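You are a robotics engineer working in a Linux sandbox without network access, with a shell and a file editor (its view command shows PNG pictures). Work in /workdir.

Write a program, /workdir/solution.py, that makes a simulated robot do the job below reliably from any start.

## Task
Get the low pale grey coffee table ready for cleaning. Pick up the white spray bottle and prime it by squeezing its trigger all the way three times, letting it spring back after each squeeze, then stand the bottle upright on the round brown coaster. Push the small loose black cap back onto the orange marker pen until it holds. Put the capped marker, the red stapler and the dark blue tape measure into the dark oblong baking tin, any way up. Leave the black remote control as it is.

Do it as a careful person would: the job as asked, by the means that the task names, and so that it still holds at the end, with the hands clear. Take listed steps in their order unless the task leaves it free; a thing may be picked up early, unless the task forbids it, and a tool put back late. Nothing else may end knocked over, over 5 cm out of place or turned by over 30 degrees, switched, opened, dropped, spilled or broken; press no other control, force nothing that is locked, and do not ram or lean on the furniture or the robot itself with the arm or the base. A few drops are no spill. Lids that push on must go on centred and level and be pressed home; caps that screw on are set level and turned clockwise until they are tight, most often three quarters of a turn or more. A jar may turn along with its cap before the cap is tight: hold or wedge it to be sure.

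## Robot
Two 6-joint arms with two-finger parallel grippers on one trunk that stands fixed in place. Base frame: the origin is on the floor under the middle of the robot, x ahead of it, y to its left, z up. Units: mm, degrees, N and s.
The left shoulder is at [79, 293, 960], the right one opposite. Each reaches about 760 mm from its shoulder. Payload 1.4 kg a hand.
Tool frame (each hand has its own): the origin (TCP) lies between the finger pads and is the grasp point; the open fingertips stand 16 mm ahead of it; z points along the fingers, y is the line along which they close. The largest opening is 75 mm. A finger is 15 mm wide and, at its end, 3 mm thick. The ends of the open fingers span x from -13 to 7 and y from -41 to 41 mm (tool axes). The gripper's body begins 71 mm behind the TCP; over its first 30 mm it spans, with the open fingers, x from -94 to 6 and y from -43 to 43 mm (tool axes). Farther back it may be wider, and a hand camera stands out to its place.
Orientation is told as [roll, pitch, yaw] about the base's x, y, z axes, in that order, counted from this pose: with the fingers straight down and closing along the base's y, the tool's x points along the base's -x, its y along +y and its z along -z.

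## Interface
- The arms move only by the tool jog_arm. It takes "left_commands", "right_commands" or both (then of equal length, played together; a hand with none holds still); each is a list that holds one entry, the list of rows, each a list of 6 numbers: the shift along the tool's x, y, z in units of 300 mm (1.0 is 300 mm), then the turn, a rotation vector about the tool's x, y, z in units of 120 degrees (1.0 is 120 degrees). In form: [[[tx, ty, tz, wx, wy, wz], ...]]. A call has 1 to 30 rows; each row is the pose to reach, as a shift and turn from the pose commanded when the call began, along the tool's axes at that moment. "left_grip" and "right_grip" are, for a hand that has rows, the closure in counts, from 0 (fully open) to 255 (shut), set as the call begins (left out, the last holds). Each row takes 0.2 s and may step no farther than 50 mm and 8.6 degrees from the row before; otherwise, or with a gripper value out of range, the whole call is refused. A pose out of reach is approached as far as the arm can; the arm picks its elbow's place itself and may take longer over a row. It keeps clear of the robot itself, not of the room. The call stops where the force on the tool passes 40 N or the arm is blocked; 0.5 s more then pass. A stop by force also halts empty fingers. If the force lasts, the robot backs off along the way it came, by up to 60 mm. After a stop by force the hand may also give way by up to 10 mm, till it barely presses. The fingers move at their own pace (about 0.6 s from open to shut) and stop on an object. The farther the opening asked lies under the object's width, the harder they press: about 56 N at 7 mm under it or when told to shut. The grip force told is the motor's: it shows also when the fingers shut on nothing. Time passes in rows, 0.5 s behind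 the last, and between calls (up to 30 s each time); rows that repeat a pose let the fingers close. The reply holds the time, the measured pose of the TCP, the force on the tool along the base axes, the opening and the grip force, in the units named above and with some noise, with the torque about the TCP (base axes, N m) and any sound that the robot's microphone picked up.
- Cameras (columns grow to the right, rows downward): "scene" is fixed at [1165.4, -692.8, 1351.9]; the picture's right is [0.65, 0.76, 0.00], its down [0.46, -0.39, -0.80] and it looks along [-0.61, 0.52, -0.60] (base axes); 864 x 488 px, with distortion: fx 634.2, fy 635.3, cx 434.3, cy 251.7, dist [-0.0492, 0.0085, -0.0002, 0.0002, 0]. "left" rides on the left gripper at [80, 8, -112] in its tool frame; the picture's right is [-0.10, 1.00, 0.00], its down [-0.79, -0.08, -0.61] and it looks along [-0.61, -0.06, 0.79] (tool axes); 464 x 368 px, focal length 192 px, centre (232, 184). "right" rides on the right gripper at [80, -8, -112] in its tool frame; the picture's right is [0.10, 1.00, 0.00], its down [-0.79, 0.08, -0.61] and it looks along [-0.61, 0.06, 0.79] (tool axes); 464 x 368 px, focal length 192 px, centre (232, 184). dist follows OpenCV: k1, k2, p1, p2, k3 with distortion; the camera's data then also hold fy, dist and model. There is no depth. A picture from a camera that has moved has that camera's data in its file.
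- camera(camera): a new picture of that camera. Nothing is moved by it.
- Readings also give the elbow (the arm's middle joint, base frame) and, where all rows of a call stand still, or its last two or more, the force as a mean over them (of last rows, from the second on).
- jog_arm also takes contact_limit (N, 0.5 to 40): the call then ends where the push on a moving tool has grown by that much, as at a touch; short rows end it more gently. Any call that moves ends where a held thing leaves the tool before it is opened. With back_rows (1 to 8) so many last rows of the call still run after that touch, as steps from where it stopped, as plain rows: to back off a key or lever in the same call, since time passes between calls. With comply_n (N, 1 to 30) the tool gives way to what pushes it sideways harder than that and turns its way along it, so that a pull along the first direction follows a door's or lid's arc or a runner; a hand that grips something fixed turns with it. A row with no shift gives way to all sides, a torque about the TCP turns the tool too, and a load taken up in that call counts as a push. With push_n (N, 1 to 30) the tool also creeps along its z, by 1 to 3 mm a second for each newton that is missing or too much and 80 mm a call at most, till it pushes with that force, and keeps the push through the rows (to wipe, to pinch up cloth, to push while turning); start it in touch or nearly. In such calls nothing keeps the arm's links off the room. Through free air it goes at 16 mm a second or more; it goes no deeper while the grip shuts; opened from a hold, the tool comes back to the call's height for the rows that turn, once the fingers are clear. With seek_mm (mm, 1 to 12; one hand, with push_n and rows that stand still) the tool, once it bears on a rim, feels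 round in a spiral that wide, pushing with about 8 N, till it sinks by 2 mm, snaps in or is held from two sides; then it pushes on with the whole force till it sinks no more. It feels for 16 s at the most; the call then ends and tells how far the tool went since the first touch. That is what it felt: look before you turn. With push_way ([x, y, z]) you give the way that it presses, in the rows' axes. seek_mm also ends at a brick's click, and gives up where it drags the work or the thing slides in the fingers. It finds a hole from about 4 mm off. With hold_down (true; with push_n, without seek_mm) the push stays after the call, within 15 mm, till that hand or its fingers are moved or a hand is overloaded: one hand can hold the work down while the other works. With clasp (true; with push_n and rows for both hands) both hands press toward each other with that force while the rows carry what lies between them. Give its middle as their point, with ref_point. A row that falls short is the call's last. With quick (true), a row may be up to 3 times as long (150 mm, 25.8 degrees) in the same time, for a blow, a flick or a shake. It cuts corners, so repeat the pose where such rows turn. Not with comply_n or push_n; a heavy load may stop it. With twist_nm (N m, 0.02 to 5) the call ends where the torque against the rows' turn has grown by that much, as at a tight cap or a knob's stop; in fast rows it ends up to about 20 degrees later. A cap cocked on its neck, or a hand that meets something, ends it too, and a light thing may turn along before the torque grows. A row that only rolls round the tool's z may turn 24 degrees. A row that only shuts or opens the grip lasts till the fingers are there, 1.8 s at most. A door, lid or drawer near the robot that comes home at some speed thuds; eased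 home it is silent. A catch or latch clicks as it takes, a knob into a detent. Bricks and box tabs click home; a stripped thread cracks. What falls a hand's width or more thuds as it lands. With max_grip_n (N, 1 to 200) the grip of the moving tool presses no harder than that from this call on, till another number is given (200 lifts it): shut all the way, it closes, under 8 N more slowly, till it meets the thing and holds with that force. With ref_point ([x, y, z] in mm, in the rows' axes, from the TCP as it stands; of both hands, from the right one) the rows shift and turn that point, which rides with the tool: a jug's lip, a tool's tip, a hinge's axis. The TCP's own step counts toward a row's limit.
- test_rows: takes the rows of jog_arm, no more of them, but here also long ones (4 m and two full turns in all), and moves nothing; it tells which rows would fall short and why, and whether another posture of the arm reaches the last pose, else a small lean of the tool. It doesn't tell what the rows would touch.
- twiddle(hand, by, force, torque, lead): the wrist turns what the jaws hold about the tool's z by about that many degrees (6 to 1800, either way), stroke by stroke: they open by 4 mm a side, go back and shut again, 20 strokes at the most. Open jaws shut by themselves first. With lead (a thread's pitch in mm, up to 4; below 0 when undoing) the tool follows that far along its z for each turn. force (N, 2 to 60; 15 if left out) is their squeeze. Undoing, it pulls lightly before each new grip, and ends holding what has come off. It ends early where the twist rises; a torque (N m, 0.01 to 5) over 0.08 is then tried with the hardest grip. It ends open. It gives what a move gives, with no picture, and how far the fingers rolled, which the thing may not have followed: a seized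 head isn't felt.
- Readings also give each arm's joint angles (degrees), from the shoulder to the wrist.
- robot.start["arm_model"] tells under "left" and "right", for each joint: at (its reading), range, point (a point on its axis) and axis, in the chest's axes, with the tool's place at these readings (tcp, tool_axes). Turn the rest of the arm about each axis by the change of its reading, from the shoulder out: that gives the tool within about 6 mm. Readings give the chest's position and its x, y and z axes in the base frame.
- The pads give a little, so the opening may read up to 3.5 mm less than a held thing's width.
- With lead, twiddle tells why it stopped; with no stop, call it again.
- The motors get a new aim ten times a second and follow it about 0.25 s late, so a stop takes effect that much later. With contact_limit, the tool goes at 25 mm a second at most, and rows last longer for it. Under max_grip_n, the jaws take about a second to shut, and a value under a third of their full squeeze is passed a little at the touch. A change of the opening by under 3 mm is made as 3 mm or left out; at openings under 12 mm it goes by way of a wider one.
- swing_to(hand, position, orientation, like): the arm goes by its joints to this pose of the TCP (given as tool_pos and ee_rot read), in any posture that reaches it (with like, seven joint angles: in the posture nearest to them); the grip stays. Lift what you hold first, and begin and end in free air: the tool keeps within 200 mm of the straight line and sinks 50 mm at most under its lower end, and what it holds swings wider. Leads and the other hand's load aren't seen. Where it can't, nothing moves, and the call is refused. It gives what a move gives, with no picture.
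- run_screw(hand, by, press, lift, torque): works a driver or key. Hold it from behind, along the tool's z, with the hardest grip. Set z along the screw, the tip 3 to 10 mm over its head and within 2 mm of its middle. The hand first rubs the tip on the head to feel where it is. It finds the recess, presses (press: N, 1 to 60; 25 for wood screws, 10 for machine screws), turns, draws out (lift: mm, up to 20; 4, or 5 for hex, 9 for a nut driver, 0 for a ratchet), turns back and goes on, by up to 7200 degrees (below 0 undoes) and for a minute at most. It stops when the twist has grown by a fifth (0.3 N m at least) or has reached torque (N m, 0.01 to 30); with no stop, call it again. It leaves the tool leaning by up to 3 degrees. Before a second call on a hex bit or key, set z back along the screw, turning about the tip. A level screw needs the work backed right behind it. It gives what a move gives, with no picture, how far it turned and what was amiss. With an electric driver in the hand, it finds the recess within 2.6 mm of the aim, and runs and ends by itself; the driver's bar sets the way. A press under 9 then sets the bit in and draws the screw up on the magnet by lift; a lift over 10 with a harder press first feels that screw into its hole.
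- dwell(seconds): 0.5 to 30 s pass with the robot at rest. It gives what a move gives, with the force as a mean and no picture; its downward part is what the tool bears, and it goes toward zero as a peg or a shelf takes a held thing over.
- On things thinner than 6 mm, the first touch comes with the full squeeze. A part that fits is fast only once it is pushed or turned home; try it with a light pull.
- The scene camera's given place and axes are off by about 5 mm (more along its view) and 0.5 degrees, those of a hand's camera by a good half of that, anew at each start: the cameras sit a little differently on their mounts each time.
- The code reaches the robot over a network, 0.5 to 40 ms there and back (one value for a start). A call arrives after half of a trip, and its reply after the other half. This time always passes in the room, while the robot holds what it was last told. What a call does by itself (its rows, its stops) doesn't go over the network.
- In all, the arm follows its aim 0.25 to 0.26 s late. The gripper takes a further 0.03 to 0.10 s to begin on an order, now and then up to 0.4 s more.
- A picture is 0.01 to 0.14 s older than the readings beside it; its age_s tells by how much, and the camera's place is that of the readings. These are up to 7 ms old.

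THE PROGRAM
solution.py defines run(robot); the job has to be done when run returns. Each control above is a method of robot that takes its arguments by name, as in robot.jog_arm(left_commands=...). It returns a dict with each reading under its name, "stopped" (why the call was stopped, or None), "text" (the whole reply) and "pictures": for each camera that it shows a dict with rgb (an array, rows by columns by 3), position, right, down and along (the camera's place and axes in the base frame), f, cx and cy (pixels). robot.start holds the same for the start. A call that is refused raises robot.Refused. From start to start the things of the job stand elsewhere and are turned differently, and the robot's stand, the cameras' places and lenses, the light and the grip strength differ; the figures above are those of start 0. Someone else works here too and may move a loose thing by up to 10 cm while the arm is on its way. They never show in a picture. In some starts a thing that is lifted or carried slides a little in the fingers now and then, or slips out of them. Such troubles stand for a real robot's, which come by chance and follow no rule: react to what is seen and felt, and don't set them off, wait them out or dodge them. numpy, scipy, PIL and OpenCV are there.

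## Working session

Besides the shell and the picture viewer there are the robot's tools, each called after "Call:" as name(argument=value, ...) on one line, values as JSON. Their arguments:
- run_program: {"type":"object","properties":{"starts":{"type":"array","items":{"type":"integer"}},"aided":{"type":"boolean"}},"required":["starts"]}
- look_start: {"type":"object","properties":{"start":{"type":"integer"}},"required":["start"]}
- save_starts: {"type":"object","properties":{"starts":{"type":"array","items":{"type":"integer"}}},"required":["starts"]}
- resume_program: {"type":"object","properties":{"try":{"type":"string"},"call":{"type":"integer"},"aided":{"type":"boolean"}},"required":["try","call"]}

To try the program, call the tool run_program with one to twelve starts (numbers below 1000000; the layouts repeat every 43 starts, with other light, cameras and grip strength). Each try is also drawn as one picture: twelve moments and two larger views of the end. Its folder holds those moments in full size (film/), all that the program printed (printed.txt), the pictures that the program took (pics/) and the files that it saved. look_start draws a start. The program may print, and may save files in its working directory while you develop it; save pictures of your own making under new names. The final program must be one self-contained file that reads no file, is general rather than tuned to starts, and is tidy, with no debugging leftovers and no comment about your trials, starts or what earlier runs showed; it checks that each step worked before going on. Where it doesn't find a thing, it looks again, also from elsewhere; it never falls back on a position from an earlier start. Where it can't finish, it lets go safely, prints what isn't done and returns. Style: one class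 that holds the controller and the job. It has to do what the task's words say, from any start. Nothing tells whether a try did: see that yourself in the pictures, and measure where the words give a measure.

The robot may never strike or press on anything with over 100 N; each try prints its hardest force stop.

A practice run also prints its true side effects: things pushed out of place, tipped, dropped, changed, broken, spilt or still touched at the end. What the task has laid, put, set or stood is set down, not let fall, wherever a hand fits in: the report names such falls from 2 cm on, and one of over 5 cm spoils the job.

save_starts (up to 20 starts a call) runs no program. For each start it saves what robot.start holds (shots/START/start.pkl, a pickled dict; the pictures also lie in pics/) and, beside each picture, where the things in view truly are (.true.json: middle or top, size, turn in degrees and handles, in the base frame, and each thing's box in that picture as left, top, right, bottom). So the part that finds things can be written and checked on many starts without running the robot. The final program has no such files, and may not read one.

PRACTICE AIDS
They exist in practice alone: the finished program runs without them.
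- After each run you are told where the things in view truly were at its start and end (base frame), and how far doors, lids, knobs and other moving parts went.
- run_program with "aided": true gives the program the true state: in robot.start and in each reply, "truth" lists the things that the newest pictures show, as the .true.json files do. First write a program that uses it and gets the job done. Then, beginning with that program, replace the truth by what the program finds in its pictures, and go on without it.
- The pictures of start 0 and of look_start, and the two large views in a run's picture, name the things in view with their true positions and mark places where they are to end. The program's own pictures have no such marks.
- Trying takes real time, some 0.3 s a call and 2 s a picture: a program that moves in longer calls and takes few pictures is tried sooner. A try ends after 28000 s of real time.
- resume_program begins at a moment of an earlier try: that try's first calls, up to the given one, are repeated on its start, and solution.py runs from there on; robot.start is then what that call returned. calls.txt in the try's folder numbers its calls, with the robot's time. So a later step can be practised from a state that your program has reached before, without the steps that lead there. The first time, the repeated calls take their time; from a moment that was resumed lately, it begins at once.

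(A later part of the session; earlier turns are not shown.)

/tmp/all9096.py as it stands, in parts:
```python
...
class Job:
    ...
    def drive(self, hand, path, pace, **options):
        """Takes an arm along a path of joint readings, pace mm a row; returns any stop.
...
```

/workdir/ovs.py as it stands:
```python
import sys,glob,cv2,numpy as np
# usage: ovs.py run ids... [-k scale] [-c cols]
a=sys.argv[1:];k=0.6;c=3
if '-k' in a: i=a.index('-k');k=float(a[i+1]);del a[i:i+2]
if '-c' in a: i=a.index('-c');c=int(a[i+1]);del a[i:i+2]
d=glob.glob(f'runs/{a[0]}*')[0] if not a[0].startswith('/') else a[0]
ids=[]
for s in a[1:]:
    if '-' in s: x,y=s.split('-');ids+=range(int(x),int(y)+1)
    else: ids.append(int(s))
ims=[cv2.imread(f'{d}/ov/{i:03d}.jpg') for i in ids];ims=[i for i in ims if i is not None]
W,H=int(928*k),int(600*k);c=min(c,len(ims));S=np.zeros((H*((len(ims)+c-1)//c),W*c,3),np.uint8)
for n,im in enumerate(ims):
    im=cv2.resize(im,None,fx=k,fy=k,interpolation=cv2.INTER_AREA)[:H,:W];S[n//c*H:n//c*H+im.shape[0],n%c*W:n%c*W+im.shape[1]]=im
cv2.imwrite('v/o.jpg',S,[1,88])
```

Call:
run_program(starts=[883,884,885,886,887,888,889,890,891,892,893,894])

```text
start 883: the program ran to its end; ended at 359 s after 294 calls; force stops 0; side effects: none; picture: runs/056_start883/film.png
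truly, at the start (base frame, mm): spray bottle middle [621.0, 6.0, 587.0], turned 106.0 degrees; spray bottle trigger middle [631.0, -30.0, 677.0], turned to -0.0 degrees (shut 0.0, open 20.0); coaster middle [633.0, -153.0, 455.0], turned 102.0 degrees; marker pen middle [419.0, -151.0, 459.0], turned 108.0 degrees; loaf tin middle [449.0, 55.0, 487.0], turned 110.0 degrees; stapler middle [267.0, -281.0, 468.0], turned 31.0 degrees; tape measure middle [277.0, 227.0, 485.0], turned 65.0 degrees; marker cap middle [302.0, -100.0, 467.0], turned 0.0 degrees; stapler arm middle [268.0, -280.0, 493.0], turned to -0.0 degrees (shut 0.0, open 9.0); coffee table middle [487.0, 150.0, 225.0], turned 0.0 degrees; remote control middle [677.0, -300.0, 461.0], turned 60.0 degrees
truly, at the end (base frame, mm): spray bottle middle [635.0, -157.0, 593.0], turned 144.0 degrees; spray bottle trigger middle [665.0, -178.0, 683.0], turned to -0.0 degrees (shut 0.0, open 20.0); coaster middle [633.0, -153.0, 455.0], turned 102.0 degrees; marker pen middle [495.0, 37.0, 463.0], turned -161.0 degrees; loaf tin middle [450.0, 55.0, 487.0], turned 110.0 degrees; stapler middle [447.0, 29.0, 472.0], turned -69.0 degrees; tape measure middle [429.0, 126.0, 489.0], turned -160.0 degrees
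truly, parts that move: spray bottle trigger turns from 0 (shut) to 20 (open) degrees: -0 at the start, -0 to 20 on the way, -0 at the end; stapler arm turns from 0 (shut) to 9 (open) degrees: -0 at the start, -0 to -0 on the way, -0 at the end
The job is done.

start 884: the program ran to its end; ended at 503 s after 480 calls; force stops 0; side effects: none; picture: runs/056_start884/film.png
truly, at the start (base frame, mm): spray bottle middle [518.0, -91.0, 587.0], turned 38.0 degrees; spray bottle trigger middle [489.0, -113.0, 677.0], turned to -0.0 degrees (shut 0.0, open 20.0); coaster middle [545.0, -219.0, 455.0], turned 175.0 degrees; marker pen middle [387.0, -276.0, 459.0], turned 107.0 degrees; loaf tin middle [264.0, -60.0, 487.0], turned 5.0 degrees; stapler middle [348.0, -519.0, 468.0], turned 111.0 degrees; tape measure middle [468.0, 109.0, 485.0], turned 171.0 degrees; stapler arm middle [348.0, -518.0, 493.0], turned to -0.0 degrees (shut 0.0, open 9.0); marker cap middle [270.0, -225.0, 467.0], turned 0.0 degrees; remote control middle [645.0, -425.0, 461.0], turned 60.0 degrees
truly, at the end (base frame, mm): spray bottle middle [545.0, -213.0, 593.0], turned 12.0 degrees; spray bottle trigger middle [509.0, -221.0, 683.0], turned to -0.0 degrees (shut 0.0, open 20.0); coaster middle [545.0, -219.0, 455.0], turned 175.0 degrees; marker pen middle [245.0, -76.0, 463.0], turned -87.0 degrees; loaf tin middle [264.0, -60.0, 487.0], turned 5.0 degrees; stapler middle [243.0, -44.0, 472.0], turned -177.0 degrees; tape measure middle [341.0, -59.0, 489.0], turned 95.0 degrees
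truly, parts that move: spray bottle trigger turns from 0 (shut) to 20 (open) degrees: -0 at the start, -0 to 20 on the way, -0 at the end; stapler arm turns from 0 (shut) to 9 (open) degrees: -0 at the start, -0 to -0 on the way, -0 at the end
Mishaps: the arm met something; the stapler slipped from the fingers
The job is done.

start 885: the program ran to its end; ended at 349 s after 316 calls; force stops 0; side effects: none; picture: runs/056_start885/film.png
truly, at the start (base frame, mm): spray bottle middle [556.0, -97.0, 587.0], turned -92.0 degrees; spray bottle trigger middle [558.0, -60.0, 677.0], turned to -0.0 degrees (shut 0.0, open 20.0); coaster middle [669.0, -154.0, 455.0], turned 136.0 degrees; marker pen middle [495.0, -201.0, 459.0], turned 107.0 degrees; loaf tin middle [367.0, 12.0, 487.0], turned -164.0 degrees; stapler middle [523.0, -444.0, 468.0], turned 83.0 degrees; tape measure middle [390.0, 173.0, 485.0], turned -74.0 degrees; stapler arm middle [523.0, -443.0, 493.0], turned to -0.0 degrees (shut 0.0, open 9.0); marker cap middle [378.0, -150.0, 467.0], turned 0.0 degrees; coffee table middle [563.0, 100.0, 225.0], turned 0.0 degrees
truly, at the end (base frame, mm): spray bottle middle [672.0, -149.0, 593.0], turned 145.0 degrees; spray bottle trigger middle [703.0, -170.0, 683.0], turned to -0.0 degrees (shut 0.0, open 20.0); coaster middle [669.0, -154.0, 455.0], turned 137.0 degrees; marker pen middle [336.0, 22.0, 463.0], turned 107.0 degrees; loaf tin middle [367.0, 12.0, 487.0], turned -164.0 degrees; stapler middle [350.0, -10.0, 472.0], turned -164.0 degrees; tape measure middle [445.0, 26.0, 489.0], turned -74.0 degrees
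truly, parts that move: spray bottle trigger turns from 0 (shut) to 20 (open) degrees: -0 at the start, -0 to 20 on the way, -0 at the end; stapler arm turns from 0 (shut) to 9 (open) degrees: -0 at the start, -0 to -0 on the way, -0 at the end
Mishaps: the bottle slipped from the fingers
The job is done.

start 886: the program ran to its end; ended at 399 s after 264 calls; force stops 0; side effects: none; picture: runs/056_start886/film.png
truly, at the start (base frame, mm): spray bottle middle [668.0, -209.0, 587.0], turned 1.0 degrees; spray bottle trigger middle [631.0, -210.0, 677.0], turned to -0.0 degrees (shut 0.0, open 20.0); coaster middle [658.0, -325.0, 455.0], turned 164.0 degrees; marker pen middle [437.0, -338.0, 459.0], turned 107.0 degrees; loaf tin middle [409.0, -138.0, 487.0], turned 5.0 degrees; stapler middle [266.0, -496.0, 468.0], turned 175.0 degrees; tape measure middle [327.0, 41.0, 485.0], turned 115.0 degrees; marker cap middle [320.0, -287.0, 467.0], turned 0.0 degrees; stapler arm middle [265.0, -496.0, 493.0], turned to -0.0 degrees (shut 0.0, open 9.0); coffee table middle [505.0, -37.0, 225.0], turned 0.0 degrees
truly, at the end (base frame, mm): spray bottle middle [661.0, -324.0, 593.0], turned 2.0 degrees; spray bottle trigger middle [625.0, -325.0, 683.0], turned to -0.0 degrees (shut 0.0, open 20.0); coaster middle [658.0, -325.0, 455.0], turned 164.0 degrees; marker pen middle [557.0, -43.0, 459.0], turned 132.0 degrees; loaf tin middle [409.0, -138.0, 487.0], turned 5.0 degrees; stapler middle [439.0, -150.0, 472.0], turned -173.0 degrees; tape measure middle [330.0, -146.0, 489.0], turned 94.0 degrees; marker cap middle [320.0, -287.0, 467.0], turned 0.0 degrees
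truly, parts that move: spray bottle trigger turns from 0 (shut) to 20 (open) degrees: -0 at the start, -0 to 20 on the way, -0 at the end; stapler arm turns from 0 (shut) to 9 (open) degrees: -0 at the start, -0 to -0 on the way, -0 at the end
Mishaps: the fingers missed the pen; no way to get hold of the pen; the pen has no cap on
Not done: cap the pen; put the marker in the tin

start 887: the program ran to its end; ended at 375 s after 329 calls; force stops 0; side effects: none; picture: runs/056_start887/film.png
truly, at the start (base frame, mm): spray bottle middle [524.0, 101.0, 587.0], turned 109.0 degrees; spray bottle trigger middle [535.0, 66.0, 677.0], turned to -0.0 degrees (shut 0.0, open 20.0); coaster middle [599.0, -43.0, 455.0], turned 71.0 degrees; marker pen middle [407.0, -101.0, 459.0], turned 107.0 degrees; loaf tin middle [314.0, 105.0, 487.0], turned 14.0 degrees; stapler middle [489.0, -245.0, 468.0], turned -60.0 degrees; tape measure middle [271.0, 257.0, 485.0], turned 49.0 degrees; marker cap middle [290.0, -50.0, 467.0], turned 0.0 degrees; stapler arm middle [490.0, -246.0, 493.0], turned to -0.0 degrees (shut 0.0, open 9.0); coffee table middle [475.0, 200.0, 225.0], turned 0.0 degrees
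truly, at the end (base frame, mm): spray bottle middle [603.0, -45.0, 593.0], turned 142.0 degrees; spray bottle trigger middle [632.0, -67.0, 683.0], turned to -0.0 degrees (shut 0.0, open 20.0); coaster middle [599.0, -43.0, 455.0], turned 71.0 degrees; marker pen middle [289.0, 71.0, 463.0], turned 104.0 degrees; loaf tin middle [314.0, 105.0, 487.0], turned 14.0 degrees; stapler middle [284.0, 118.0, 472.0], turned 16.0 degrees; tape measure middle [388.0, 117.0, 489.0], turned -76.0 degrees
truly, parts that move: spray bottle trigger turns from 0 (shut) to 20 (open) degrees: -0 at the start, -0 to 20 on the way, -0 at the end; stapler arm turns from 0 (shut) to 9 (open) degrees: -0 at the start, -0 to -0 on the way, -0 at the end
The job is done.

start 888: the program ran to its end; ended at 445 s after 377 calls; force stops 0; side effects: none; picture: runs/056_start888/film.png
truly, at the start (base frame, mm): spray bottle middle [517.0, -154.0, 587.0], turned 61.0 degrees; spray bottle trigger middle [499.0, -186.0, 677.0], turned to -0.0 degrees (shut 0.0, open 20.0); coaster middle [615.0, -310.0, 455.0], turned -123.0 degrees; marker pen middle [387.0, -351.0, 459.0], turned 107.0 degrees; loaf tin middle [290.0, -181.0, 487.0], turned -18.0 degrees; stapler middle [210.0, -507.0, 468.0], turned 61.0 degrees; tape measure middle [376.0, -31.0, 485.0], turned 160.0 degrees; marker cap middle [270.0, -300.0, 467.0], turned 0.0 degrees; stapler arm middle [211.0, -506.0, 493.0], turned to -0.0 degrees (shut 0.0, open 9.0); coffee table middle [455.0, -50.0, 225.0], turned 0.0 degrees
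truly, at the end (base frame, mm): spray bottle middle [616.0, -311.0, 593.0], turned -7.0 degrees; spray bottle trigger middle [579.0, -306.0, 683.0], turned to -0.0 degrees (shut 0.0, open 20.0); coaster middle [616.0, -310.0, 455.0], turned -123.0 degrees; marker pen middle [347.0, -218.0, 463.0], turned 72.0 degrees; loaf tin middle [370.0, -202.0, 487.0], turned -18.0 degrees; stapler middle [354.0, -187.0, 472.0], turned 163.0 degrees; tape measure middle [453.0, -228.0, 489.0], turned 72.0 degrees; stapler arm middle [353.0, -186.0, 497.0], turned to -0.0 degrees (shut 0.0, open 9.0)
truly, parts that move: spray bottle trigger turns from 0 (shut) to 20 (open) degrees: -0 at the start, -0 to 20 on the way, -0 at the end; stapler arm turns from 0 (shut) to 9 (open) degrees: -0 at the start, -0 to -0 on the way, -0 at the end
Mishaps: the tin has been moved; a pose is out of reach; the tape met something on its way down
The job is done.

start 889: the program ran to its end; ended at 445 s after 376 calls; force stops 0; side effects: none; picture: runs/056_start889/film.png
truly, at the start (base frame, mm): spray bottle middle [578.0, 273.0, 587.0], turned 173.0 degrees; spray bottle trigger middle [615.0, 268.0, 677.0], turned to -0.0 degrees (shut 0.0, open 20.0); coaster middle [645.0, 52.0, 455.0], turned 107.0 degrees; marker pen middle [437.0, -8.0, 459.0], turned 107.0 degrees; loaf tin middle [368.0, 186.0, 487.0], turned -178.0 degrees; stapler middle [477.0, -167.0, 468.0], turned 127.0 degrees; tape measure middle [354.0, 366.0, 485.0], turned 58.0 degrees; stapler arm middle [476.0, -166.0, 493.0], turned to -0.0 degrees (shut 0.0, open 9.0); marker cap middle [320.0, 43.0, 467.0], turned 0.0 degrees; remote control middle [695.0, -157.0, 461.0],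 turned 60.0 degrees
truly, at the end (base frame, mm): spray bottle middle [647.0, 51.0, 593.0], turned 126.0 degrees; spray bottle trigger middle [668.0, 21.0, 683.0], turned to -0.0 degrees (shut 0.0, open 20.0); coaster middle [645.0, 52.0, 455.0], turned 107.0 degrees; marker pen middle [383.0, 200.0, 463.0], turned -88.0 degrees; loaf tin middle [368.0, 185.0, 487.0], turned -178.0 degrees; stapler middle [398.0, 167.0, 472.0], turned -177.0 degrees; tape measure middle [289.0, 175.0, 489.0], turned -87.0 degrees
truly, parts that move: spray bottle trigger turns from 0 (shut) to 20 (open) degrees: -0 at the start, -0 to 20 on the way, -0 at the end; stapler arm turns from 0 (shut) to 9 (open) degrees: -0 at the start, -0 to -0 on the way, -0 at the end
Mishaps: the stapler slipped from the fingers
The job is done.

start 890: the program ran to its end; ended at 435 s after 382 calls; force stops 0; side effects: none; picture: runs/056_start890/film.png
truly, at the start (base frame, mm): spray bottle middle [620.0, 46.0, 587.0], turned -89.0 degrees; spray bottle trigger middle [620.0, 83.0, 677.0], turned to -0.0 degrees (shut 0.0, open 20.0); coaster middle [614.0, -105.0, 455.0], turned 49.0 degrees; marker pen middle [471.0, -101.0, 459.0], turned 107.0 degrees; loaf tin middle [411.0, 147.0, 487.0], turned 93.0 degrees; stapler middle [315.0, -226.0, 468.0], turned -25.0 degrees; tape measure middle [534.0, 169.0, 485.0], turned -173.0 degrees; coffee table middle [539.0, 200.0, 225.0], turned 0.0 degrees; stapler arm middle [316.0, -227.0, 493.0], turned to -0.0 degrees (shut 0.0, open 9.0); marker cap middle [354.0, -50.0, 467.0], turned 0.0 degrees
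truly, at the end (base frame, mm): spray bottle middle [615.0, -113.0, 593.0], turned -33.0 degrees; spray bottle trigger middle [584.0, -93.0, 683.0], turned to -0.0 degrees (shut 0.0, open 20.0); coaster middle [614.0, -105.0, 455.0], turned 49.0 degrees; loaf tin middle [411.0, 147.0, 487.0], turned 92.0 degrees; stapler middle [396.0, 125.0, 472.0], turned 92.0 degrees; tape measure middle [410.0, 226.0, 489.0], turned -178.0 degrees
truly, parts that move: spray bottle trigger turns from 0 (shut) to 20 (open) degrees: -0 at the start, -0 to 20 on the way, -0 at the end; stapler arm turns from 0 (shut) to 9 (open) degrees: -0 at the start, -0 to -0 on the way, -0 at the end
Mishaps: the pen was not where it had been; the trigger doesn't go all the way
The job is done.

start 891: the program ran to its end; ended at 388 s after 340 calls; force stops 0; side effects: none; picture: runs/056_start891/film.png
truly, at the start (base frame, mm): spray bottle middle [504.0, 474.0, 587.0], turned 124.0 degrees; spray bottle trigger middle [524.0, 443.0, 677.0], turned to -0.0 degrees (shut 0.0, open 20.0); coaster middle [662.0, 321.0, 455.0], turned -150.0 degrees; marker pen middle [516.0, 172.0, 459.0], turned 153.0 degrees; loaf tin middle [363.0, 275.0, 487.0], turned -143.0 degrees; stapler middle [497.0, -62.0, 468.0], turned 176.0 degrees; tape measure middle [350.0, 474.0, 485.0], turned -97.0 degrees; marker cap middle [397.0, 126.0, 467.0], turned 45.0 degrees; stapler arm middle [496.0, -61.0, 493.0], turned to -0.0 degrees (shut 0.0, open 9.0); coffee table middle [351.0, 433.0, 225.0], turned 45.0 degrees
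truly, at the end (base frame, mm): spray bottle middle [666.0, 324.0, 593.0], turned 167.0 degrees; spray bottle trigger middle [702.0, 316.0, 683.0], turned to -0.0 degrees (shut 0.0, open 20.0); coaster middle [662.0, 321.0, 455.0], turned -150.0 degrees; loaf tin middle [364.0, 276.0, 487.0], turned -143.0 degrees; stapler middle [354.0, 250.0, 472.0], turned -144.0 degrees; tape measure middle [429.0, 323.0, 489.0], turned 130.0 degrees; coffee table middle [351.0, 433.0, 225.0], turned 45.0 degrees; stapler arm middle [353.0, 249.0, 497.0], turned to -0.0 degrees (shut 0.0, open 9.0)
truly, parts that move: spray bottle trigger turns from 0 (shut) to 20 (open) degrees: -0 at the start, -0 to 20 on the way, -0 at the end; stapler arm turns from 0 (shut) to 9 (open) degrees: -0 at the start, -0 to 1.7 on the way, -0 at the end
Mishaps: the pen slipped from the fingers; the stapler slipped from the fingers
The job is done.

start 892: the program ran to its end; ended at 439 s after 400 calls; force stops 0; side effects: none; picture: runs/056_start892/film.png
truly, at the start (base frame, mm): spray bottle middle [379.0, -64.0, 587.0], turned 115.0 degrees; spray bottle trigger middle [394.0, -98.0, 677.0], turned to -0.0 degrees (shut 0.0, open 20.0); coaster middle [258.0, 73.0, 455.0], turned -70.0 degrees; marker pen middle [535.0, 151.0, 459.0], turned -72.0 degrees; loaf tin middle [592.0, -20.0, 487.0], turned 180.0 degrees; stapler middle [459.0, 355.0, 468.0], turned -119.0 degrees; tape measure middle [520.0, -269.0, 485.0], turned 110.0 degrees; stapler arm middle [459.0, 354.0, 493.0], turned to -0.0 degrees (shut 0.0, open 9.0); coffee table middle [467.0, -150.0, 225.0], turned 180.0 degrees; remote control middle [277.0, 300.0, 461.0], turned -120.0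 degrees; marker cap middle [652.0, 100.0, 467.0], turned 180.0 degrees
truly, at the end (base frame, mm): spray bottle middle [263.0, 76.0, 593.0], turned -44.0 degrees; spray bottle trigger middle [236.0, 102.0, 683.0], turned to -0.0 degrees (shut 0.0, open 20.0); coaster middle [258.0, 73.0, 455.0], turned -70.0 degrees; marker pen middle [613.0, 4.0, 463.0], turned 93.0 degrees; loaf tin middle [592.0, -20.0, 487.0], turned 180.0 degrees; stapler middle [615.0, -45.0, 472.0], turned 179.0 degrees; tape measure middle [524.0, -13.0, 489.0], turned -90.0 degrees; remote control middle [277.0, 300.0, 461.0], turned -120.0 degrees
truly, parts that move: spray bottle trigger turns from 0 (shut) to 20 (open) degrees: -0 at the start, -0 to 20 on the way, -0 at the end; stapler arm turns from 0 (shut) to 9 (open) degrees: -0 at the start, -0 to -0 on the way, -0 at the end
The job is done.

start 893: the program ran to its end; ended at 323 s after 282 calls; force stops 0; side effects: none; picture: runs/056_start893/film.png
truly, at the start (base frame, mm): spray bottle middle [537.0, 22.0, 587.0], turned -115.0 degrees; spray bottle trigger middle [552.0, 56.0, 677.0], turned to -0.0 degrees (shut 0.0, open 20.0); coaster middle [604.0, -177.0, 455.0], turned 34.0 degrees; marker pen middle [437.0, -188.0, 459.0], turned 107.0 degrees; loaf tin middle [341.0, -1.0, 487.0], turned -5.0 degrees; stapler middle [373.0, -379.0, 468.0], turned 57.0 degrees; tape measure middle [434.0, 262.0, 485.0], turned 109.0 degrees; stapler arm middle [374.0, -378.0, 493.0], turned to -0.0 degrees (shut 0.0, open 9.0); marker cap middle [320.0, -137.0, 467.0], turned 0.0 degrees; remote control middle [695.0, -337.0, 461.0], turned 60.0 degrees
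truly, at the end (base frame, mm): spray bottle middle [608.0, -176.0, 593.0], turned 147.0 degrees; spray bottle trigger middle [639.0, -196.0, 683.0], turned to -0.0 degrees (shut 0.0, open 20.0); coaster middle [604.0, -177.0, 455.0], turned 34.0 degrees; marker pen middle [315.0, 13.0, 463.0], turned 85.0 degrees; loaf tin middle [341.0, -2.0, 487.0], turned -5.0 degrees; stapler middle [315.0, -16.0, 472.0], turned -6.0 degrees; tape measure middle [421.0, -15.0, 489.0], turned 85.0 degrees
truly, parts that move: spray bottle trigger turns from 0 (shut) to 20 (open) degrees: -0 at the start, -0 to 20 on the way, -0 at the end; stapler arm turns from 0 (shut) to 9 (open) degrees: -0 at the start, -0 to -0 on the way, -0 at the end
The job is done.

start 894: the program ran to its end; ended at 365 s after 322 calls; force stops 0; side effects: none; picture: runs/056_start894/film.png
truly, at the start (base frame, mm): spray bottle middle [605.0, 98.0, 587.0], turned -98.0 degrees; spray bottle trigger middle [610.0, 135.0, 677.0], turned to -0.0 degrees (shut 0.0, open 20.0); coaster middle [602.0, -52.0, 455.0], turned 91.0 degrees; marker pen middle [362.0, -101.0, 459.0], turned 107.0 degrees; loaf tin middle [275.0, 111.0, 487.0], turned -1.0 degrees; stapler middle [377.0, -235.0, 468.0], turned 11.0 degrees; tape measure middle [301.0, 234.0, 485.0], turned 100.0 degrees; stapler arm middle [378.0, -235.0, 493.0], turned to -0.0 degrees (shut 0.0, open 9.0); coffee table middle [430.0, 200.0, 225.0], turned 0.0 degrees; marker cap middle [245.0, -50.0, 467.0], turned 0.0 degrees; remote control middle [620.0, -250.0, 461.0], turned 60.0 degrees
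truly, at the end (base frame, mm): spray bottle middle [602.0, -50.0, 593.0], turned 155.0 degrees; spray bottle trigger middle [636.0, -65.0, 683.0], turned to -0.0 degrees (shut 0.0, open 20.0); coaster middle [602.0, -52.0, 455.0], turned 91.0 degrees; marker pen middle [248.0, 125.0, 463.0], turned 87.0 degrees; loaf tin middle [277.0, 108.0, 487.0], turned -2.0 degrees; stapler middle [249.0, 93.0, 472.0], turned -2.0 degrees; tape measure middle [357.0, 102.0, 489.0], turned 89.0 degrees
truly, parts that move: spray bottle trigger turns from 0 (shut) to 20 (open) degrees: -0 at the start, -0 to 20 on the way, -0 at the end; stapler arm turns from 0 (shut) to 9 (open) degrees: -0 at the start, -0 to -0 on the way, -0 at the end
The job is done.
```

```bash
cd /workdir; grep "TROUBLE\|take \|lay \|relay\|ready\|width\|seek\|nib\|PIC" runs/056_start886/log.txt | awk '$1>110 && $1<330' | cut -c1-200 | head -90
```

```text
 114.7 PIC 57 left
 114.7 nib 0.99 0.87 0.25
 114.7 PIC 58 scene
 129.4 nib 0.99 0.88 0.25
 129.4 PIC 59 scene
 129.4 PIC 60 right
 141.3 nib 0.98 0.87 0.25
 141.3 PIC 61 scene
 141.3 PIC 62 right
 144.6 lay bottle right off [ 0.14 -0.31  0.02 -1.06  0.21  1.56]
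 150.2 PIC 63 right
 150.2 nib 0.98 0.87 0.25
 150.2 PIC 64 scene
 150.2 ready cap 0.0
 150.2 ready pen inf
 165.3 nib 1.0 0.86 0.25
 165.3 PIC 65 right
 165.3 nib 0.99 0.84 0.25
 165.3 PIC 66 scene
 167.3 nib 1.0 0.87 0.25
 167.3 PIC 67 right
 167.3 nib 1.0 0.94 0.25
 167.3 PIC 68 scene
 170.9 take pen right off [ 0.03 -0.19  0.26  1.19 -0.89  0.39] grip [  0.  60.   0. -12.   0. -22.]
 172.2 width 12.9 13.6 50.6
 174.2 nib 1.0 0.76 0.25
 174.2 PIC 69 right
 174.2 relay pen 3.3
 185.0 nib 0.97 0.91 0.25
 185.0 PIC 70 scene
 185.0 PIC 71 right
 188.3 lay pen right off [ 0.04 -0.2   0.07  1.06 -0.42  2.73]
 193.0 nib 0.72 0.65 0.25
 193.0 PIC 72 right
 193.0 ready pen 0.57
 193.0 ready cap 0.22
 193.0 ready pen 0.57
 205.1 nib 0.85 0.84 0.25
 205.1 PIC 73 left
 205.1 nib 0.95 0.86 0.25
 205.1 PIC 74 scene
 207.1 nib 0.89 0.87 0.25
 207.1 PIC 75 left
 207.1 nib 0.94 0.94 0.25
 207.1 PIC 76 scene
 213.7 take pen left off [ 0.27  0.   -0.08  0.92 -0.61  1.05] grip [-138.    0. -116.  -12.    0.  -46.]
 215.0 width 0.0 13.6 29.0
 216.3 TROUBLE the fingers missed the pen [('cap_pen', 2382), ('fetch_pen_and_cap', 2177), ('fetch', 1919), ('take', 1792), ('grasp', 1784)]
 218.1 seek scene pen 1.0 (array([551., -40., 459.]), 41)
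 218.1 nib 0.97 0.84 0.13
 218.1 PIC 77 scene
 218.1 ready cap 0.0
 218.1 ready pen inf
 218.1 TROUBLE no way to get hold of the pen [('cap_pen', 2382), ('fetch_pen_and_cap', 2175), ('ready', 1896), ('relay', 1877), ('clear_beside', 1865)]
 226.0 nib 0.96 0.86 0.23
 226.0 PIC 78 scene
 226.0 ready cap 0.0
 226.0 ready pen inf
 226.0 TROUBLE no way to get hold of the pen [('cap_pen', 2382), ('fetch_pen_and_cap', 2175), ('ready', 1896), ('relay', 1877), ('clear_beside', 1865)]
 226.0 nib 0.96 0.88 0.25
 226.0 PIC 79 scene
 226.0 ready cap 0.0
 226.0 ready pen inf
 226.0 TROUBLE no way to get hold of the pen [('cap_pen', 2382), ('fetch_pen_and_cap', 2175), ('ready', 1896), ('relay', 1877), ('clear_beside', 1865)]
 226.0 nib 0.96 0.88 0.25
 226.0 PIC 80 scene
 226.0 ready cap 0.0
 226.0 ready pen inf
 226.0 TROUBLE no way to get hold of the pen [('cap_pen', 2382), ('fetch_pen_and_cap', 2175), ('ready', 1896), ('relay', 1877), ('clear_beside', 1865)]
 226.0 nib 0.96 0.87 0.25
 226.0 PIC 81 scene
 226.0 ready cap 0.0
 226.0 ready pen inf
 226.0 TROUBLE no way to get hold of the pen [('cap_pen', 2382), ('fetch_pen_and_cap', 2175), ('ready', 1896), ('relay', 1877), ('clear_beside', 1865)]
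 226.0 nib 0.95 0.86 0.25
 226.0 PIC 82 scene
 226.0 ready cap 0.0
 226.0 ready pen inf
 226.0 TROUBLE no way to get hold of the pen [('cap_pen', 2382), ('fetch_pen_and_cap', 2175), ('ready', 1896), ('relay', 1877), ('clear_beside', 1865)]
 226.0 nib 0.96 0.87 0.25
 226.0 PIC 83 scene
 226.0 ready cap 0.0
 226.0 ready pen inf
 226.0 TROUBLE no way to get hold of the pen [('cap_pen', 2382), ('fetch_pen_and_cap', 2175), ('ready', 1896), ('relay', 1877), ('clear_beside', 1865)]
 226.0 nib 0.96 0.88 0.25
 226.0 PIC 84 scene
 226.0 ready cap 0.0
 226.0 ready pen inf
 226.0 TROUBLE no way to get hold of the pen [('cap_pen', 2382), ('fetch_pen_and_cap', 2175), ('ready', 1896), ('relay', 1877), ('clear_beside', 1865)]
 226.0 nib 0.96 0.86 0.25
```

```bash
cd /workdir; for s in 884 888 890 891 885 889; do echo == $s; grep "TROUBLE\|take \|lay \|relay\|STOP\|squeez\|trigger" runs/056_start$s/log.txt | cut -c1-230; done; cat src/h_bottle.py
```

```text
== 884
  68.1 TROUBLE the arm met something [('prime_bottle', 2024), ('fetch', 1919), ('take', 1792), ('grasp', 1772), ('glide', 1265)]
  86.6 take bottle right off [-0.23  0.24  0.01 -0.49  0.92 -0.71] grip [  0. 141.   0.   0.   0. 254.]
  91.2 squeeze plan 2.94 [480.   0. 482.]
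 115.7 squeezed 50.0 True
 126.2 squeezed 49.8 True
 133.9 squeezed 50.4 True
 151.9 lay bottle right off [-0.   -0.23  0.3  -2.05 -1.01 -1.5 ]
 178.1 take pen right off [ 0.09  0.08  0.2   0.74 -0.97 -0.38] grip [  0.  70.   0. -12.   0. -46.]
 181.3 relay pen 3.7
 192.2 lay pen right off [ 0.08 -0.23 -0.05 -2.04 -3.73  0.16]
 215.1 take pen left off [ 0.1   0.18  0.07 -0.84 -1.69  1.65] grip [-147.    0. -103.  -12.    0.  -46.]
 231.5 take cap right off [ 0.06  0.01  0.4   0.2  -0.84  1.22] grip [-81. 140.  14.   0.   0.  10.]
 398.4 lay marker left off [-0.67  0.25 -0.07  1.15  1.41 -0.95]
 418.3 take stapler right off [-0.21 -0.05 -0.03 -1.3   2.06  0.58] grip [-180.    0.    0.    0.    0.   44.]
 424.7 STOP stopped in row 5 (right hand): the held thing left the tool; the commanded pose is now the measured one []
 424.7 TROUBLE the stapler slipped from the fingers [('<lambda>', 2541), ('stow', 2469), ('lay', 1810), ('move', 1352), ('drive', 1239), ('send', 1217), ('check_holds', 1420)]
 436.1 take stapler right off [ 0.01 -0.01 -0.17 -0.36 -0.59 -0.41] grip [-180.    0.    0.    0.    0.   44.]
 455.5 lay stapler right off [ 0.44  0.5   0.05 -2.98  2.65 -2.34]
 479.1 take tape left off [-0.06  0.25  0.03 -0.34 -1.07  0.62] grip [-177.    0.   31.  -14.    0.   44.]
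 494.3 lay tape left off [ 0.26  0.45 -0.31 -2.43  0.12 -1.82]
== 888
  76.7 take bottle right off [-0.09  0.14 -0.19 -0.52 -0.49 -0.52] grip [  0. 160.   0. -14.   0. 256.]
  81.0 squeeze plan 3.2 [450.  60. 482.]
 103.2 squeezed 51.5 True
 110.7 squeezed 50.5 True
 118.1 squeezed 49.8 True
 135.9 lay bottle right off [ 0.05  0.08  0.05 -0.87 -0.62 -2.3 ]
 162.2 take pen right off [-0.23  0.29  0.12  1.85  1.5   0.07] grip [  0.  70.   0. -12.   0. -46.]
 165.5 relay pen 3.21
 176.7 lay pen right off [-0.48  0.22 -0.01 -0.54 -0.12 -0.42]
 198.1 take pen left off [ 0.05 -0.04 -0.12 -0.75  0.8  -0.08] grip [-138.    0. -116.  -12.    0.  -46.]
 211.9 TROUBLE the tin has been moved [('cap_pen', 2382), ('fetch_pen_and_cap', 2177), ('fetch', 1919), ('take', 1792), ('grasp', 1770), ('confirm', 1732)]
 223.6 take cap right off [ 0.17 -0.15  0.03 -0.5  -1.38 -0.03] grip [-81. 140.  14.   0.   0.  10.]
 238.5 TROUBLE a pose is out of reach [('cap_pen', 2383), ('face_off', 2280), ('move', 1343)]
 293.0 relay marker 3.84
 318.6 lay marker left off [ 0.01  0.32  0.29  1.17 -2.72  1.58]
 340.5 take marker right off [ 0.22 -0.02  0.01 -0.39 -0.36  0.16] grip [-138.    0. -116.  -12.    0.  -20.]
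 354.2 lay marker right off [ 0.34  0.43 -0.07 -0.83 -0.15  1.18]
 372.2 take stapler right off [-0.14  0.07  0.12  0.42  0.59 -1.02] grip [-180.    0.    0.    0.    0.   44.]
 387.4 lay stapler right off [ 0.17  0.67 -0.5  -2.18  2.   -4.81]
 402.2 take tape right off [ 0.32  0.12  0.    0.86 -1.74 -0.02] grip [  0. 180.   0.   0.   0.  44.]
 417.4 lay tape right off [ -1.47   1.     0.83  -3.81  -4.46 -19.39]
 417.4 TROUBLE the tape met something on its way down [('<lambda>', 2542), ('stow', 2469), ('lay', 1825)]
 437.0 lay tape right off [  0.65   1.92   0.13   7.67   7.31 -12.57]
== 890
  62.7 TROUBLE the pen was not where it had been [('prime_bottle', 2024), ('fetch', 1919), ('take', 1792), ('grasp', 1770), ('confirm', 1728)]
  87.5 TROUBLE the pen was not where it had been [('prime_bottle', 2024), ('fetch', 1919), ('take', 1792), ('grasp', 1770), ('confirm', 1728)]
 103.2 take bottle left off [-0.04  0.15 -0.18  0.19 -0.76 -0.07] grip [  0. 118.   0.   0.   0. 254.]
 108.5 squeeze plan 2.45 [ 510. -120.  557.]
 135.3 squeezed 31.7 False
 144.9 squeezed 30.4 False
 147.6 TROUBLE the trigger doesn't go all the way [('prime_bottle', 2040)]
 150.4 squeeze plan 2.72 [ 420. -180.  557.]
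 179.1 squeezed 52.5 True
 186.2 squeezed 50.6 True
 193.3 squeezed 51.8 True
 210.8 lay bottle left off [-0.14 -0.51 -0.13 -2.85 -0.4   1.88]
 242.4 take pen right off [-0.03 -0.17 -0.16 -0.11 -0.27  2.34] grip [  0.  80.   0. -12.   0. -35.]
 261.4 take cap left off [ 0.09 -0.08 -0.28  1.15 -1.34  0.71] grip [132. 101. -23.   0.   0.  10.]
 348.5 lay marker right off [ 0.65 -0.46 -0.21 -5.57 -5.47 -0.26]
 368.8 take stapler right off [-0.15  0.11 -0.06 -0.67  0.64 -0.57] grip [  0. 150.   0.   0.   0.  44.]
 386.1 lay stapler right off [-0.28  0.14  0.04 -1.77  0.26 -0.21]
 408.3 take tape left off [ 0.22 -0.22 -0.06 -0.05 -0.25  0.57] grip [  0. 160.   0.   0.   0.  55.]
 427.0 lay tape left off [ 0.01  0.41  0.16 -1.38 -1.33 -1.72]
== 891
  80.2 take bottle left off [-0.46  0.06  0.07  0.87  1.55  0.32] grip [-170.    0.   60.    0.    0.  254.]
  84.5 squeeze plan 3.96 [480. -30. 557.]
 114.0 squeezed 51.7 True
 122.3 squeezed 48.3 True
 129.4 squeezed 50.0 True
 146.7 lay bottle left off [-0.07 -0.22 -0.06 -3.2   1.15 -1.53]
 168.0 take pen left off [-0.04  0.1   0.13  1.04 -0.49  0.28] grip [-127.    0. -127.  -11.    0.  -46.]
 173.1 STOP stopped in row 5 (left hand): the held thing left the tool; the commanded pose is now the measured one []
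 173.1 TROUBLE the pen slipped from the fingers [('cap_pen', 2382), ('fetch_pen_and_cap', 2177), ('fetch', 1919), ('take', 1792), ('grasp', 1765), ('make_way', 1402), ('move', 1352), ('drive', 1239), ('send', 1217), ('check_holds'
 193.2 take pen left off [ 0.17 -0.11 -0.04 -0.59  0.18 -0.94] grip [-103.    0. -147.  -12.    0.  -22.]
 211.9 take cap right off [ 0.03  0.11 -0.07 -0.16  0.89 -0.25] grip [-89. 116.  31.   0.   0.  10.]
 294.7 lay marker left off [-0.11  0.51  0.2   1.17  0.04  0.31]
 313.6 take stapler left off [ 0.34  0.15  0.08  1.65 -0.34 -0.22] grip [-166.    0.   70.   25.    0.   40.]
 320.3 STOP stopped in row 6 (left hand): the held thing left the tool; the commanded pose is now the measured one []
 320.3 TROUBLE the stapler slipped from the fingers [('<lambda>', 2541), ('stow', 2469), ('lay', 1810), ('move', 1352), ('drive', 1239), ('send', 1217), ('check_holds', 1420)]
 331.8 take stapler left off [-0.   -0.02  0.23 -1.11  0.19  0.09] grip [-166.    0.   70.    0.    0.   44.]
 346.2 lay stapler left off [-0.04 -0.12 -0.03  1.23  0.81  1.24]
 363.4 take tape left off [ 0.09 -0.23 -0.25 -0.72 -2.19  0.51] grip [  0. 150.   0. -14.   0.  44.]
 380.2 lay tape left off [-0.31 -0.18  0.17 -2.    3.24  1.28]
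== 885
  70.7 take bottle right off [-0.44  0.2   0.34  2.53  1.49  1.78] grip [-166.    0.   70.    0.    0.  254.]
  74.8 STOP stopped in row 13 (right hand): the held thing left the tool; the commanded pose is now the measured one []
  74.8 TROUBLE the bottle slipped from the fingers [('prime_bottle', 2024), ('fetch', 1919), ('take', 1793), ('glide', 1259), ('line', 1253), ('drive', 1239), ('send', 1217), ('check_holds', 1420)]
  87.8 take bottle right off [ 0.3   0.48 -0.11  1.9   0.74 -0.07] grip [-149.    0.  101.    0.    0.  254.]
  92.3 squeeze plan 2.5 [510. 180. 512.]
 118.4 squeezed 48.3 True
 128.2 squeezed 49.3 True
 139.3 squeezed 49.6 True
 156.3 lay bottle right off [-0.19 -0.29  0.21 -0.9   2.02  0.64]
 179.6 take pen right off [ 0.08 -0.22  0.09  0.16 -0.32  0.34] grip [  0.  80.   0. -12.   0. -35.]
 198.0 take cap left off [-0.05  0.1  -0.12  0.6  -2.59  0.25] grip [ 89. 116. -31.   0.   0.  10.]
 269.4 lay marker right off [ 0.08 -0.02  0.05 -1.4   1.58 -1.24]
 290.8 take stapler right off [ 0.21  0.19 -0.32  2.05 -0.91  0.75] grip [-174.    0.   47.    0.    0.   44.]
 306.2 lay stapler right off [ 0.16 -0.08 -0.41 -1.87  1.5  -0.71]
 327.6 take tape left off [-0.05 -0.03  0.03  0.94 -0.44  1.27] grip [-179.    0.   16.    0.    0.   55.]
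 340.0 lay tape left off [ 0.08  0.11 -0.18 -5.86  2.97 -5.13]
== 889
  72.3 take bottle left off [ 0.16  0.34 -0.32  1.57  1.34  0.12] grip [-162.    0.   79.   14.    0.  252.]
  77.2 squeeze plan 3.82 [480. -30. 557.]
 100.6 squeezed 51.8 True
 108.1 squeezed 50.4 True
 115.4 squeezed 50.4 True
 132.1 lay bottle left off [-0.25 -0.27  0.   -1.71  1.68  0.52]
 157.7 take pen right off [-0.13  0.17  0.01 -0.05 -0.15  0.4 ] grip [  0.  80.   0. -12.   0. -35.]
 176.3 take cap left off [ 0.06  0.15 -0.31  0.79 -0.12 -0.14] grip [146.  84. -26.   0.   0.  10.]
 240.8 relay marker 2.68
 263.5 lay marker right off [ 0.26  0.09  0.1  -1.02 -0.01  0.79]
 283.9 take marker left off [-0.05 -0.12  0.25 -0.28 -0.54 -1.  ] grip [  0.  80.   0. -12.   0.   0.]
 297.6 lay marker left off [-0.53  0.82 -0.05 -0.78  1.34 -3.07]
 317.0 take stapler left off [-0.08 -0.3  -0.18 -1.7   0.29  0.78] grip [-170.    0.   60.   31.   -0.   47.]
 322.0 STOP stopped in row 13 (left hand): the held thing left the tool; the commanded pose is now the measured one []
 322.0 TROUBLE the stapler slipped from the fingers [('<lambda>', 2541), ('stow', 2465), ('fetch', 1919), ('take', 1793), ('glide', 1259), ('line', 1253), ('drive', 1239), ('send', 1217), ('check_holds', 1420)]
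 351.6 take stapler right off [-0.01  0.01 -0.06 -0.22 -1.   -0.16] grip [-180.    0.    0.    0.    0.   44.]
 355.0 relay stapler 2.74
 361.3 lay stapler right off [ 0.34 -0.18 -0.06 -0.25  1.47 -1.44]
 382.9 take stapler left off [ 0.26  0.14  0.04  0.17  0.49 -0.64] grip [-177.    0.   31.    0.    0.   44.]
 398.9 lay stapler left off [ 0.07 -0.37  0.09 -6.22 -2.06 -0.91]
 417.6 take tape left off [-0.06 -0.3   0.22 -0.69 -0.6   1.16] grip [  0. 180.   0.   0.   0.  44.]
 435.7 lay tape left off [ 0.56  1.29 -0.64  0.48 -0.43 -4.25]
    # The bottle: one hand holds its head, the other pinches trigger and collar.

    def on_coaster(self, hand, grip, most):
        """The cost and the pose of standing the bottle on the coaster."""
        poses = self.pose("coaster") @ shift(z=6) @ YAWS
        return self.lays(hand, grip, "bottle", 0, poses, most, "coaster")

    def raising(self, hand, grip, most):
        """The cost and the arm's path of raising the fallen bottle by its neck. The foot
        slides on the table, which bears most of the weight, and may swing round."""
        pose, obstacles = self.pose("bottle"), most and self.obstacles("bottle", "coaster", *SIDE)
        ahead, lifts = unit(pose[:3, 2] * [1, 1, 0]), np.linspace(0, 90, 19)
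        foot, load = shift(*pose[:2, 3], TABLE), self.solids("bottle", inverse(grip.pose))
        options = []
        for drag, swing in itertools.product((60, 120, 180), range(-180, 181, 20)):
            poses = foot @ turn(Z, swing * ramp(lifts, 25, 90)) @ turn(np.cross(ahead, Z), lifts)
            poses[:, :3, 3] += np.outer(lifts / 90, drag * ahead)
            poses[:, 2, 3] += 12 * ramp(lifts, 70, 90)
            path = self.readings_for(hand, poses @ inverse(foot) @ pose @ grip.pose)
            options.append((3 * strain(hand, path).mean() + abs(swing) / 90 + drag / 200, path))

        def judge(path):
            room = min(self.room(hand, path[i], grip.width, obstacles, load if i > 8 else (), 16)
                       for i in range(3, 19, 3))
            return 0 if room > 3 else np.inf

        return cheapest(options, judge, most, 1)[:2]

    def right_bottle(self):
        """Finds the bottle and the coaster, and raises the bottle if it has fallen over."""
        self.locate("bottle", "coaster")
        if self.things["bottle"].holder or not way_of_resting("bottle", self.pose("bottle")):
            return
        cost, hand, grip = self.best_take("bottle", lambda *way: self.raising(*way)[0])
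        LOG('raise', round(cost,2))  #DEV
        if cost == np.inf:
            self.clear_beside("bottle")
            raise RuntimeError("the fallen bottle is hard to get at")
        self.park(OTHER[hand])
        self.grasp("bottle", hand, grip)
        cost, path = self.raising(hand, self.hold(hand), 40)
        if cost == np.inf or self.drive(hand, path, 8):
            self.release(hand)
            raise self.mishap(hand, "the bottle can't be raised")
        self.arms[hand].rest = 0
        self.check_load(hand)

    def squeezer(self):
        """A function that finds, for a hand and its grip, the best way to work the trigger:
        the cost, the bottle's pose, and the other hand's pose in the bottle's axes."""
        obstacles, here = self.obstacles("bottle", *SIDE), self.pose("bottle")[:3, 3]
        places = box(range(330, 640, 30), range(-210, 211, 30), TABLE + np.array([30, 60, 105]))
        places = [place for place in places
                  if gap([solid(None, ring(0, 56) + place, ring(270, 56) + place)], obstacles) > 25]
        poses = np.concatenate([shift(*place) @ YAWS for place in places] * len(PINCHES))
        pinches = np.repeat(PINCHES, len(poses) // len(PINCHES), axis=0)
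        costs = np.linalg.norm((poses[:, :3, 3] - here) * [1, 1, 3], axis=1) / 300
        costs += self.outlying(poses[:, :2, 3]) / 40
        costs = {hand: costs + self.reach(OTHER[hand], poses @ pinches) for hand in SIDE}

        def best(hand, grip, most):
            def judge(pose, pinch):
                other, joints = OTHER[hand], self.readings_for(hand, pose @ grip.pose)
                leeway = min(self.leeway({hand: joints, other: self.readings_for(other, near)})
                             for near in (pose @ pinch, pose @ pinch @ shift(z=-STAND_OFF)))
                if leeway < 8:
                    return np.inf
                holder = arm_shape(self.links(hand, joints), grip.width)
                pincher = arm_shape(self.links(other, self.readings_for(other, pose @ pinch)), 75)
                elbow_room = min(gap(holder[:2], pincher), gap(pincher[:2], holder))
                return (2 * ramp(leeway, 28, 8) + 2 * ramp(elbow_room, 55, 15)
                        + self.crowding(hand, pose @ grip.pose, grip.width, obstacles)
                        + self.crowding(other, pose @ pinch, 75, obstacles + holder))

            some = np.flatnonzero(costs[hand] < np.inf)
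            sums = costs[hand][some] + self.reach(hand, poses[some] @ grip.pose)
            options = [(sums[i], poses[some[i]], pinches[some[i]])
                       for i in np.argsort(sums)[:1 + 8 * most]]
            return cheapest(options, judge, 8 * most, most // 5 + 1)

        return best

    def squeeze(self, hand, pinch, force):
        """Pinches the trigger once and lets it spring back; returns whether it went all the way."""
        self.loosen("bottle")
        self.confirm(hand, "bottle")
        self.glide(hand, self.pose("bottle") @ pinch, 8, 2)
        self.heard = ""
        self.set_grip(hand, 0, force)
        self.wait(0.8)
        home = "click" in self.heard or SQUEEZED - 7 < self.opening(hand) < SQUEEZED
        LOG('squeezed', self.opening(hand), home)  #DEV
        self.squeezes += home
        self.set_grip(hand, 75)
        self.wait(0.8)
        return home

    def prime_bottle(self):
        if self.squeezes >= 3:
            return
        self.right_bottle()
        squeezer = self.squeezer()
        hand = self.fetch("bottle", lambda hand, grip, most: np.inf if grip.pose[2, 3] < 235 else (
            squeezer(hand, grip, most)[0] / 2 + min(self.on_coaster(hand, grip, most)[0], 5)))
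        other, (cost, pose, pinch) = OTHER[hand], self.squeezer()(hand, self.hold(hand), 80)
        LOG('squeeze plan', round(cost,2), pose is not None and pose[:3,3])  #DEV
        if cost == np.inf:
            raise RuntimeError("no place to work the trigger")
        self.park(other)
        self.set_grip(other, 75)
        self.move(hand, pose @ self.hold(hand).pose)
        self.check_load(hand)
        self.glide(hand, pose @ self.hold(hand).pose, 10, 5)
        self.move(other, self.pose("bottle") @ pinch @ shift(z=-STAND_OFF))
        self.confirm(other, "bottle")
        self.glide(other, self.pose("bottle") @ pinch @ shift(z=-35), 8, 2)
        while self.squeezes < 3:
            if not (self.squeeze(other, pinch, PINCH_FORCE) or self.squeeze(other, pinch, 200)):
                raise self.mishap(other, "the trigger doesn't go all the way")
        self.glide(other, self.tool(other) @ shift(z=-STAND_OFF), 12)

    def bottle_stands(self, within):
        """Whether the bottle stands free, upright and so near to the middle of the coaster."""
        pose = inverse(self.pose("coaster")) @ self.pose("bottle")
        upright = not self.things["bottle"].holder and pose[2, 2] > 0.99
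        return upright and np.linalg.norm(pose[:2, 3]) < within

    def stand_bottle(self, within=CENTRED):
        astray = "the bottle isn't on the middle of the coaster"
        if self.troubles.count(astray) > 2:
            within = ON_COASTER
        self.right_bottle()
        if not self.bottle_stands(within):
            hand = self.fetch("bottle", lambda *way: self.on_coaster(*way)[0])
            self.park(OTHER[hand])
            self.check_load(hand)
            cost, pose = self.on_coaster(hand, self.hold(hand), 60)
            if cost == np.inf:
                raise RuntimeError("the coaster is out of reach")
            self.lay(hand, inverse(self.pose("coaster")) @ pose, "coaster")
            self.confirm(hand, "bottle")
        if not self.bottle_stands(within):
            raise RuntimeError(astray)
```

```bash
cd /workdir; python ovs.py 056_start886 71 72 73 74 75 76 77 -k 0.7 -c 3; grep -n "glide\|match left\|match right\|match scene" runs/056_start886/log.txt | awk '$2>188 && $2<217' | cut -c1-90 | grep "pen\|glide" ; python - <<'E'
import json
for l in open('/workdir/runs/056_start886/drive.txt'):
    d=json.loads(l)
    if 184<d[-1]<220: print(d[0],d[1],[round(x) for x in d[2]],[round(x,1) for x in d[3]],[round(x,1) for x in d[4]],[round(x,1) for x in d[5]],d[-1])
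E
```

```text
1822: 193.0 glide right 2.3 0.4
1827: 193.0 match right pen (0.72, 1.0, 0.8)
1846: 205.1 match left pen (0.86, 1.0, 0.5)
1861: 205.1 match scene pen (0.95, 1.0, 11.7)
1869: 207.1 glide left 1.7 0.5
1873: 207.1 match left pen (0.82, 0.92, 0.2)
1888: 207.1 match scene pen (0.93, 0.91, 0.1)
1896: 209.0 glide left 1.9 0.4
1897: 210.3 glide left 2.6 0.2
1898: 211.4 glide left 1.4 0.2
right pen [-9, 86, 107, -40, -9, -22] [44.8, 97.7, 57.3, -5.7, 3.6, 3.4] [44.8, 98.6, 57.1, -5.8, 3.7, 3.6] [44.8, 98.2, 56.8, -5.6, 3.7, 3.5] 185.0
right pen [45, 98, 57, -6, 4, 4] [44.6, 101.5, 51.5, -2.8, 3.5, 3.4] [44.3, 102.0, 51.6, -3.0, 2.9, 3.6] [44.5, 101.2, 52.5, -3.8, 3.1, 3.5] 186.6
right pen [44, 101, 52, -4, 3, 4] [44.6, 106.1, 45.4, -1.2, 3.5, 3.5] [44.4, 106.8, 44.8, -0.8, 3.7, 3.6] [44.6, 105.7, 46.0, -1.7, 3.5, 3.5] 188.3
right None [45, 106, 46, -2, 3, 4] [44.8, 84.2, 80.3, -14.5, 3.3, 3.7] [44.8, 83.4, 80.5, -14.7, 3.3, 3.7] [44.7, 84.3, 80.2, -14.2, 3.2, 3.6] 193.0
right None [45, 84, 80, -14, 3, 4] [-30.0, 20.0, 115.0, 25.0, 0.0, 0.0] [-30.1, 19.2, 115.2, 24.9, 0.1, 0.1] [-30.0, 19.5, 115.2, 24.6, 0.5, 0.3] 197.7
left None [30, 20, 115, 25, 0, 0] [-37.0, 81.7, 72.4, 26.0, 10.3, 99.4] [-37.1, 82.4, 72.2, 25.9, 10.6, 99.6] [-36.6, 81.7, 72.3, 26.3, 10.4, 99.4] 205.1
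left None [-37, 82, 72, 26, 10, 99] [-37.8, 90.1, 65.0, 24.9, 10.6, 99.3] [-38.1, 90.9, 64.9, 24.6, 10.9, 99.5] [-37.8, 90.2, 64.9, 24.7, 10.8, 99.6] 207.1
left None [-38, 90, 65, 25, 11, 100] [-38.2, 94.3, 60.7, 24.9, 10.7, 98.8] [-38.5, 95.0, 60.6, 25.0, 10.8, 98.4] [-38.4, 94.5, 60.4, 25.4, 10.7, 98.6] 209.0
left None [-38, 94, 60, 25, 11, 99] [-38.3, 94.3, 60.7, 24.9, 10.6, 98.8] [-38.2, 93.3, 61.4, 24.4, 10.8, 99.0] [-38.2, 94.4, 61.0, 24.7, 10.7, 98.8] 210.3
left None [-38, 94, 61, 25, 11, 99] [-38.3, 94.3, 60.7, 24.9, 10.6, 98.8] [-38.2, 93.2, 60.7, 24.9, 10.7, 99.0] [-38.1, 94.3, 60.6, 24.9, 10.7, 98.8] 211.4
left None [-38, 94, 61, 25, 11, 99] [-38.7, 98.4, 56.2, 25.3, 10.7, 98.4] [-39.0, 98.9, 56.3, 25.2, 10.7, 98.1] [-38.8, 97.9, 57.0, 24.7, 10.7, 98.3] 213.7
left None [-39, 98, 56, 25, 11, 98] [-38.3, 92.6, 62.6, 24.7, 10.7, 98.8] [-38.2, 91.8, 62.8, 24.5, 10.9, 99.0] [-38.5, 92.7, 62.8, 24.6, 10.7, 98.5] 218.1
```

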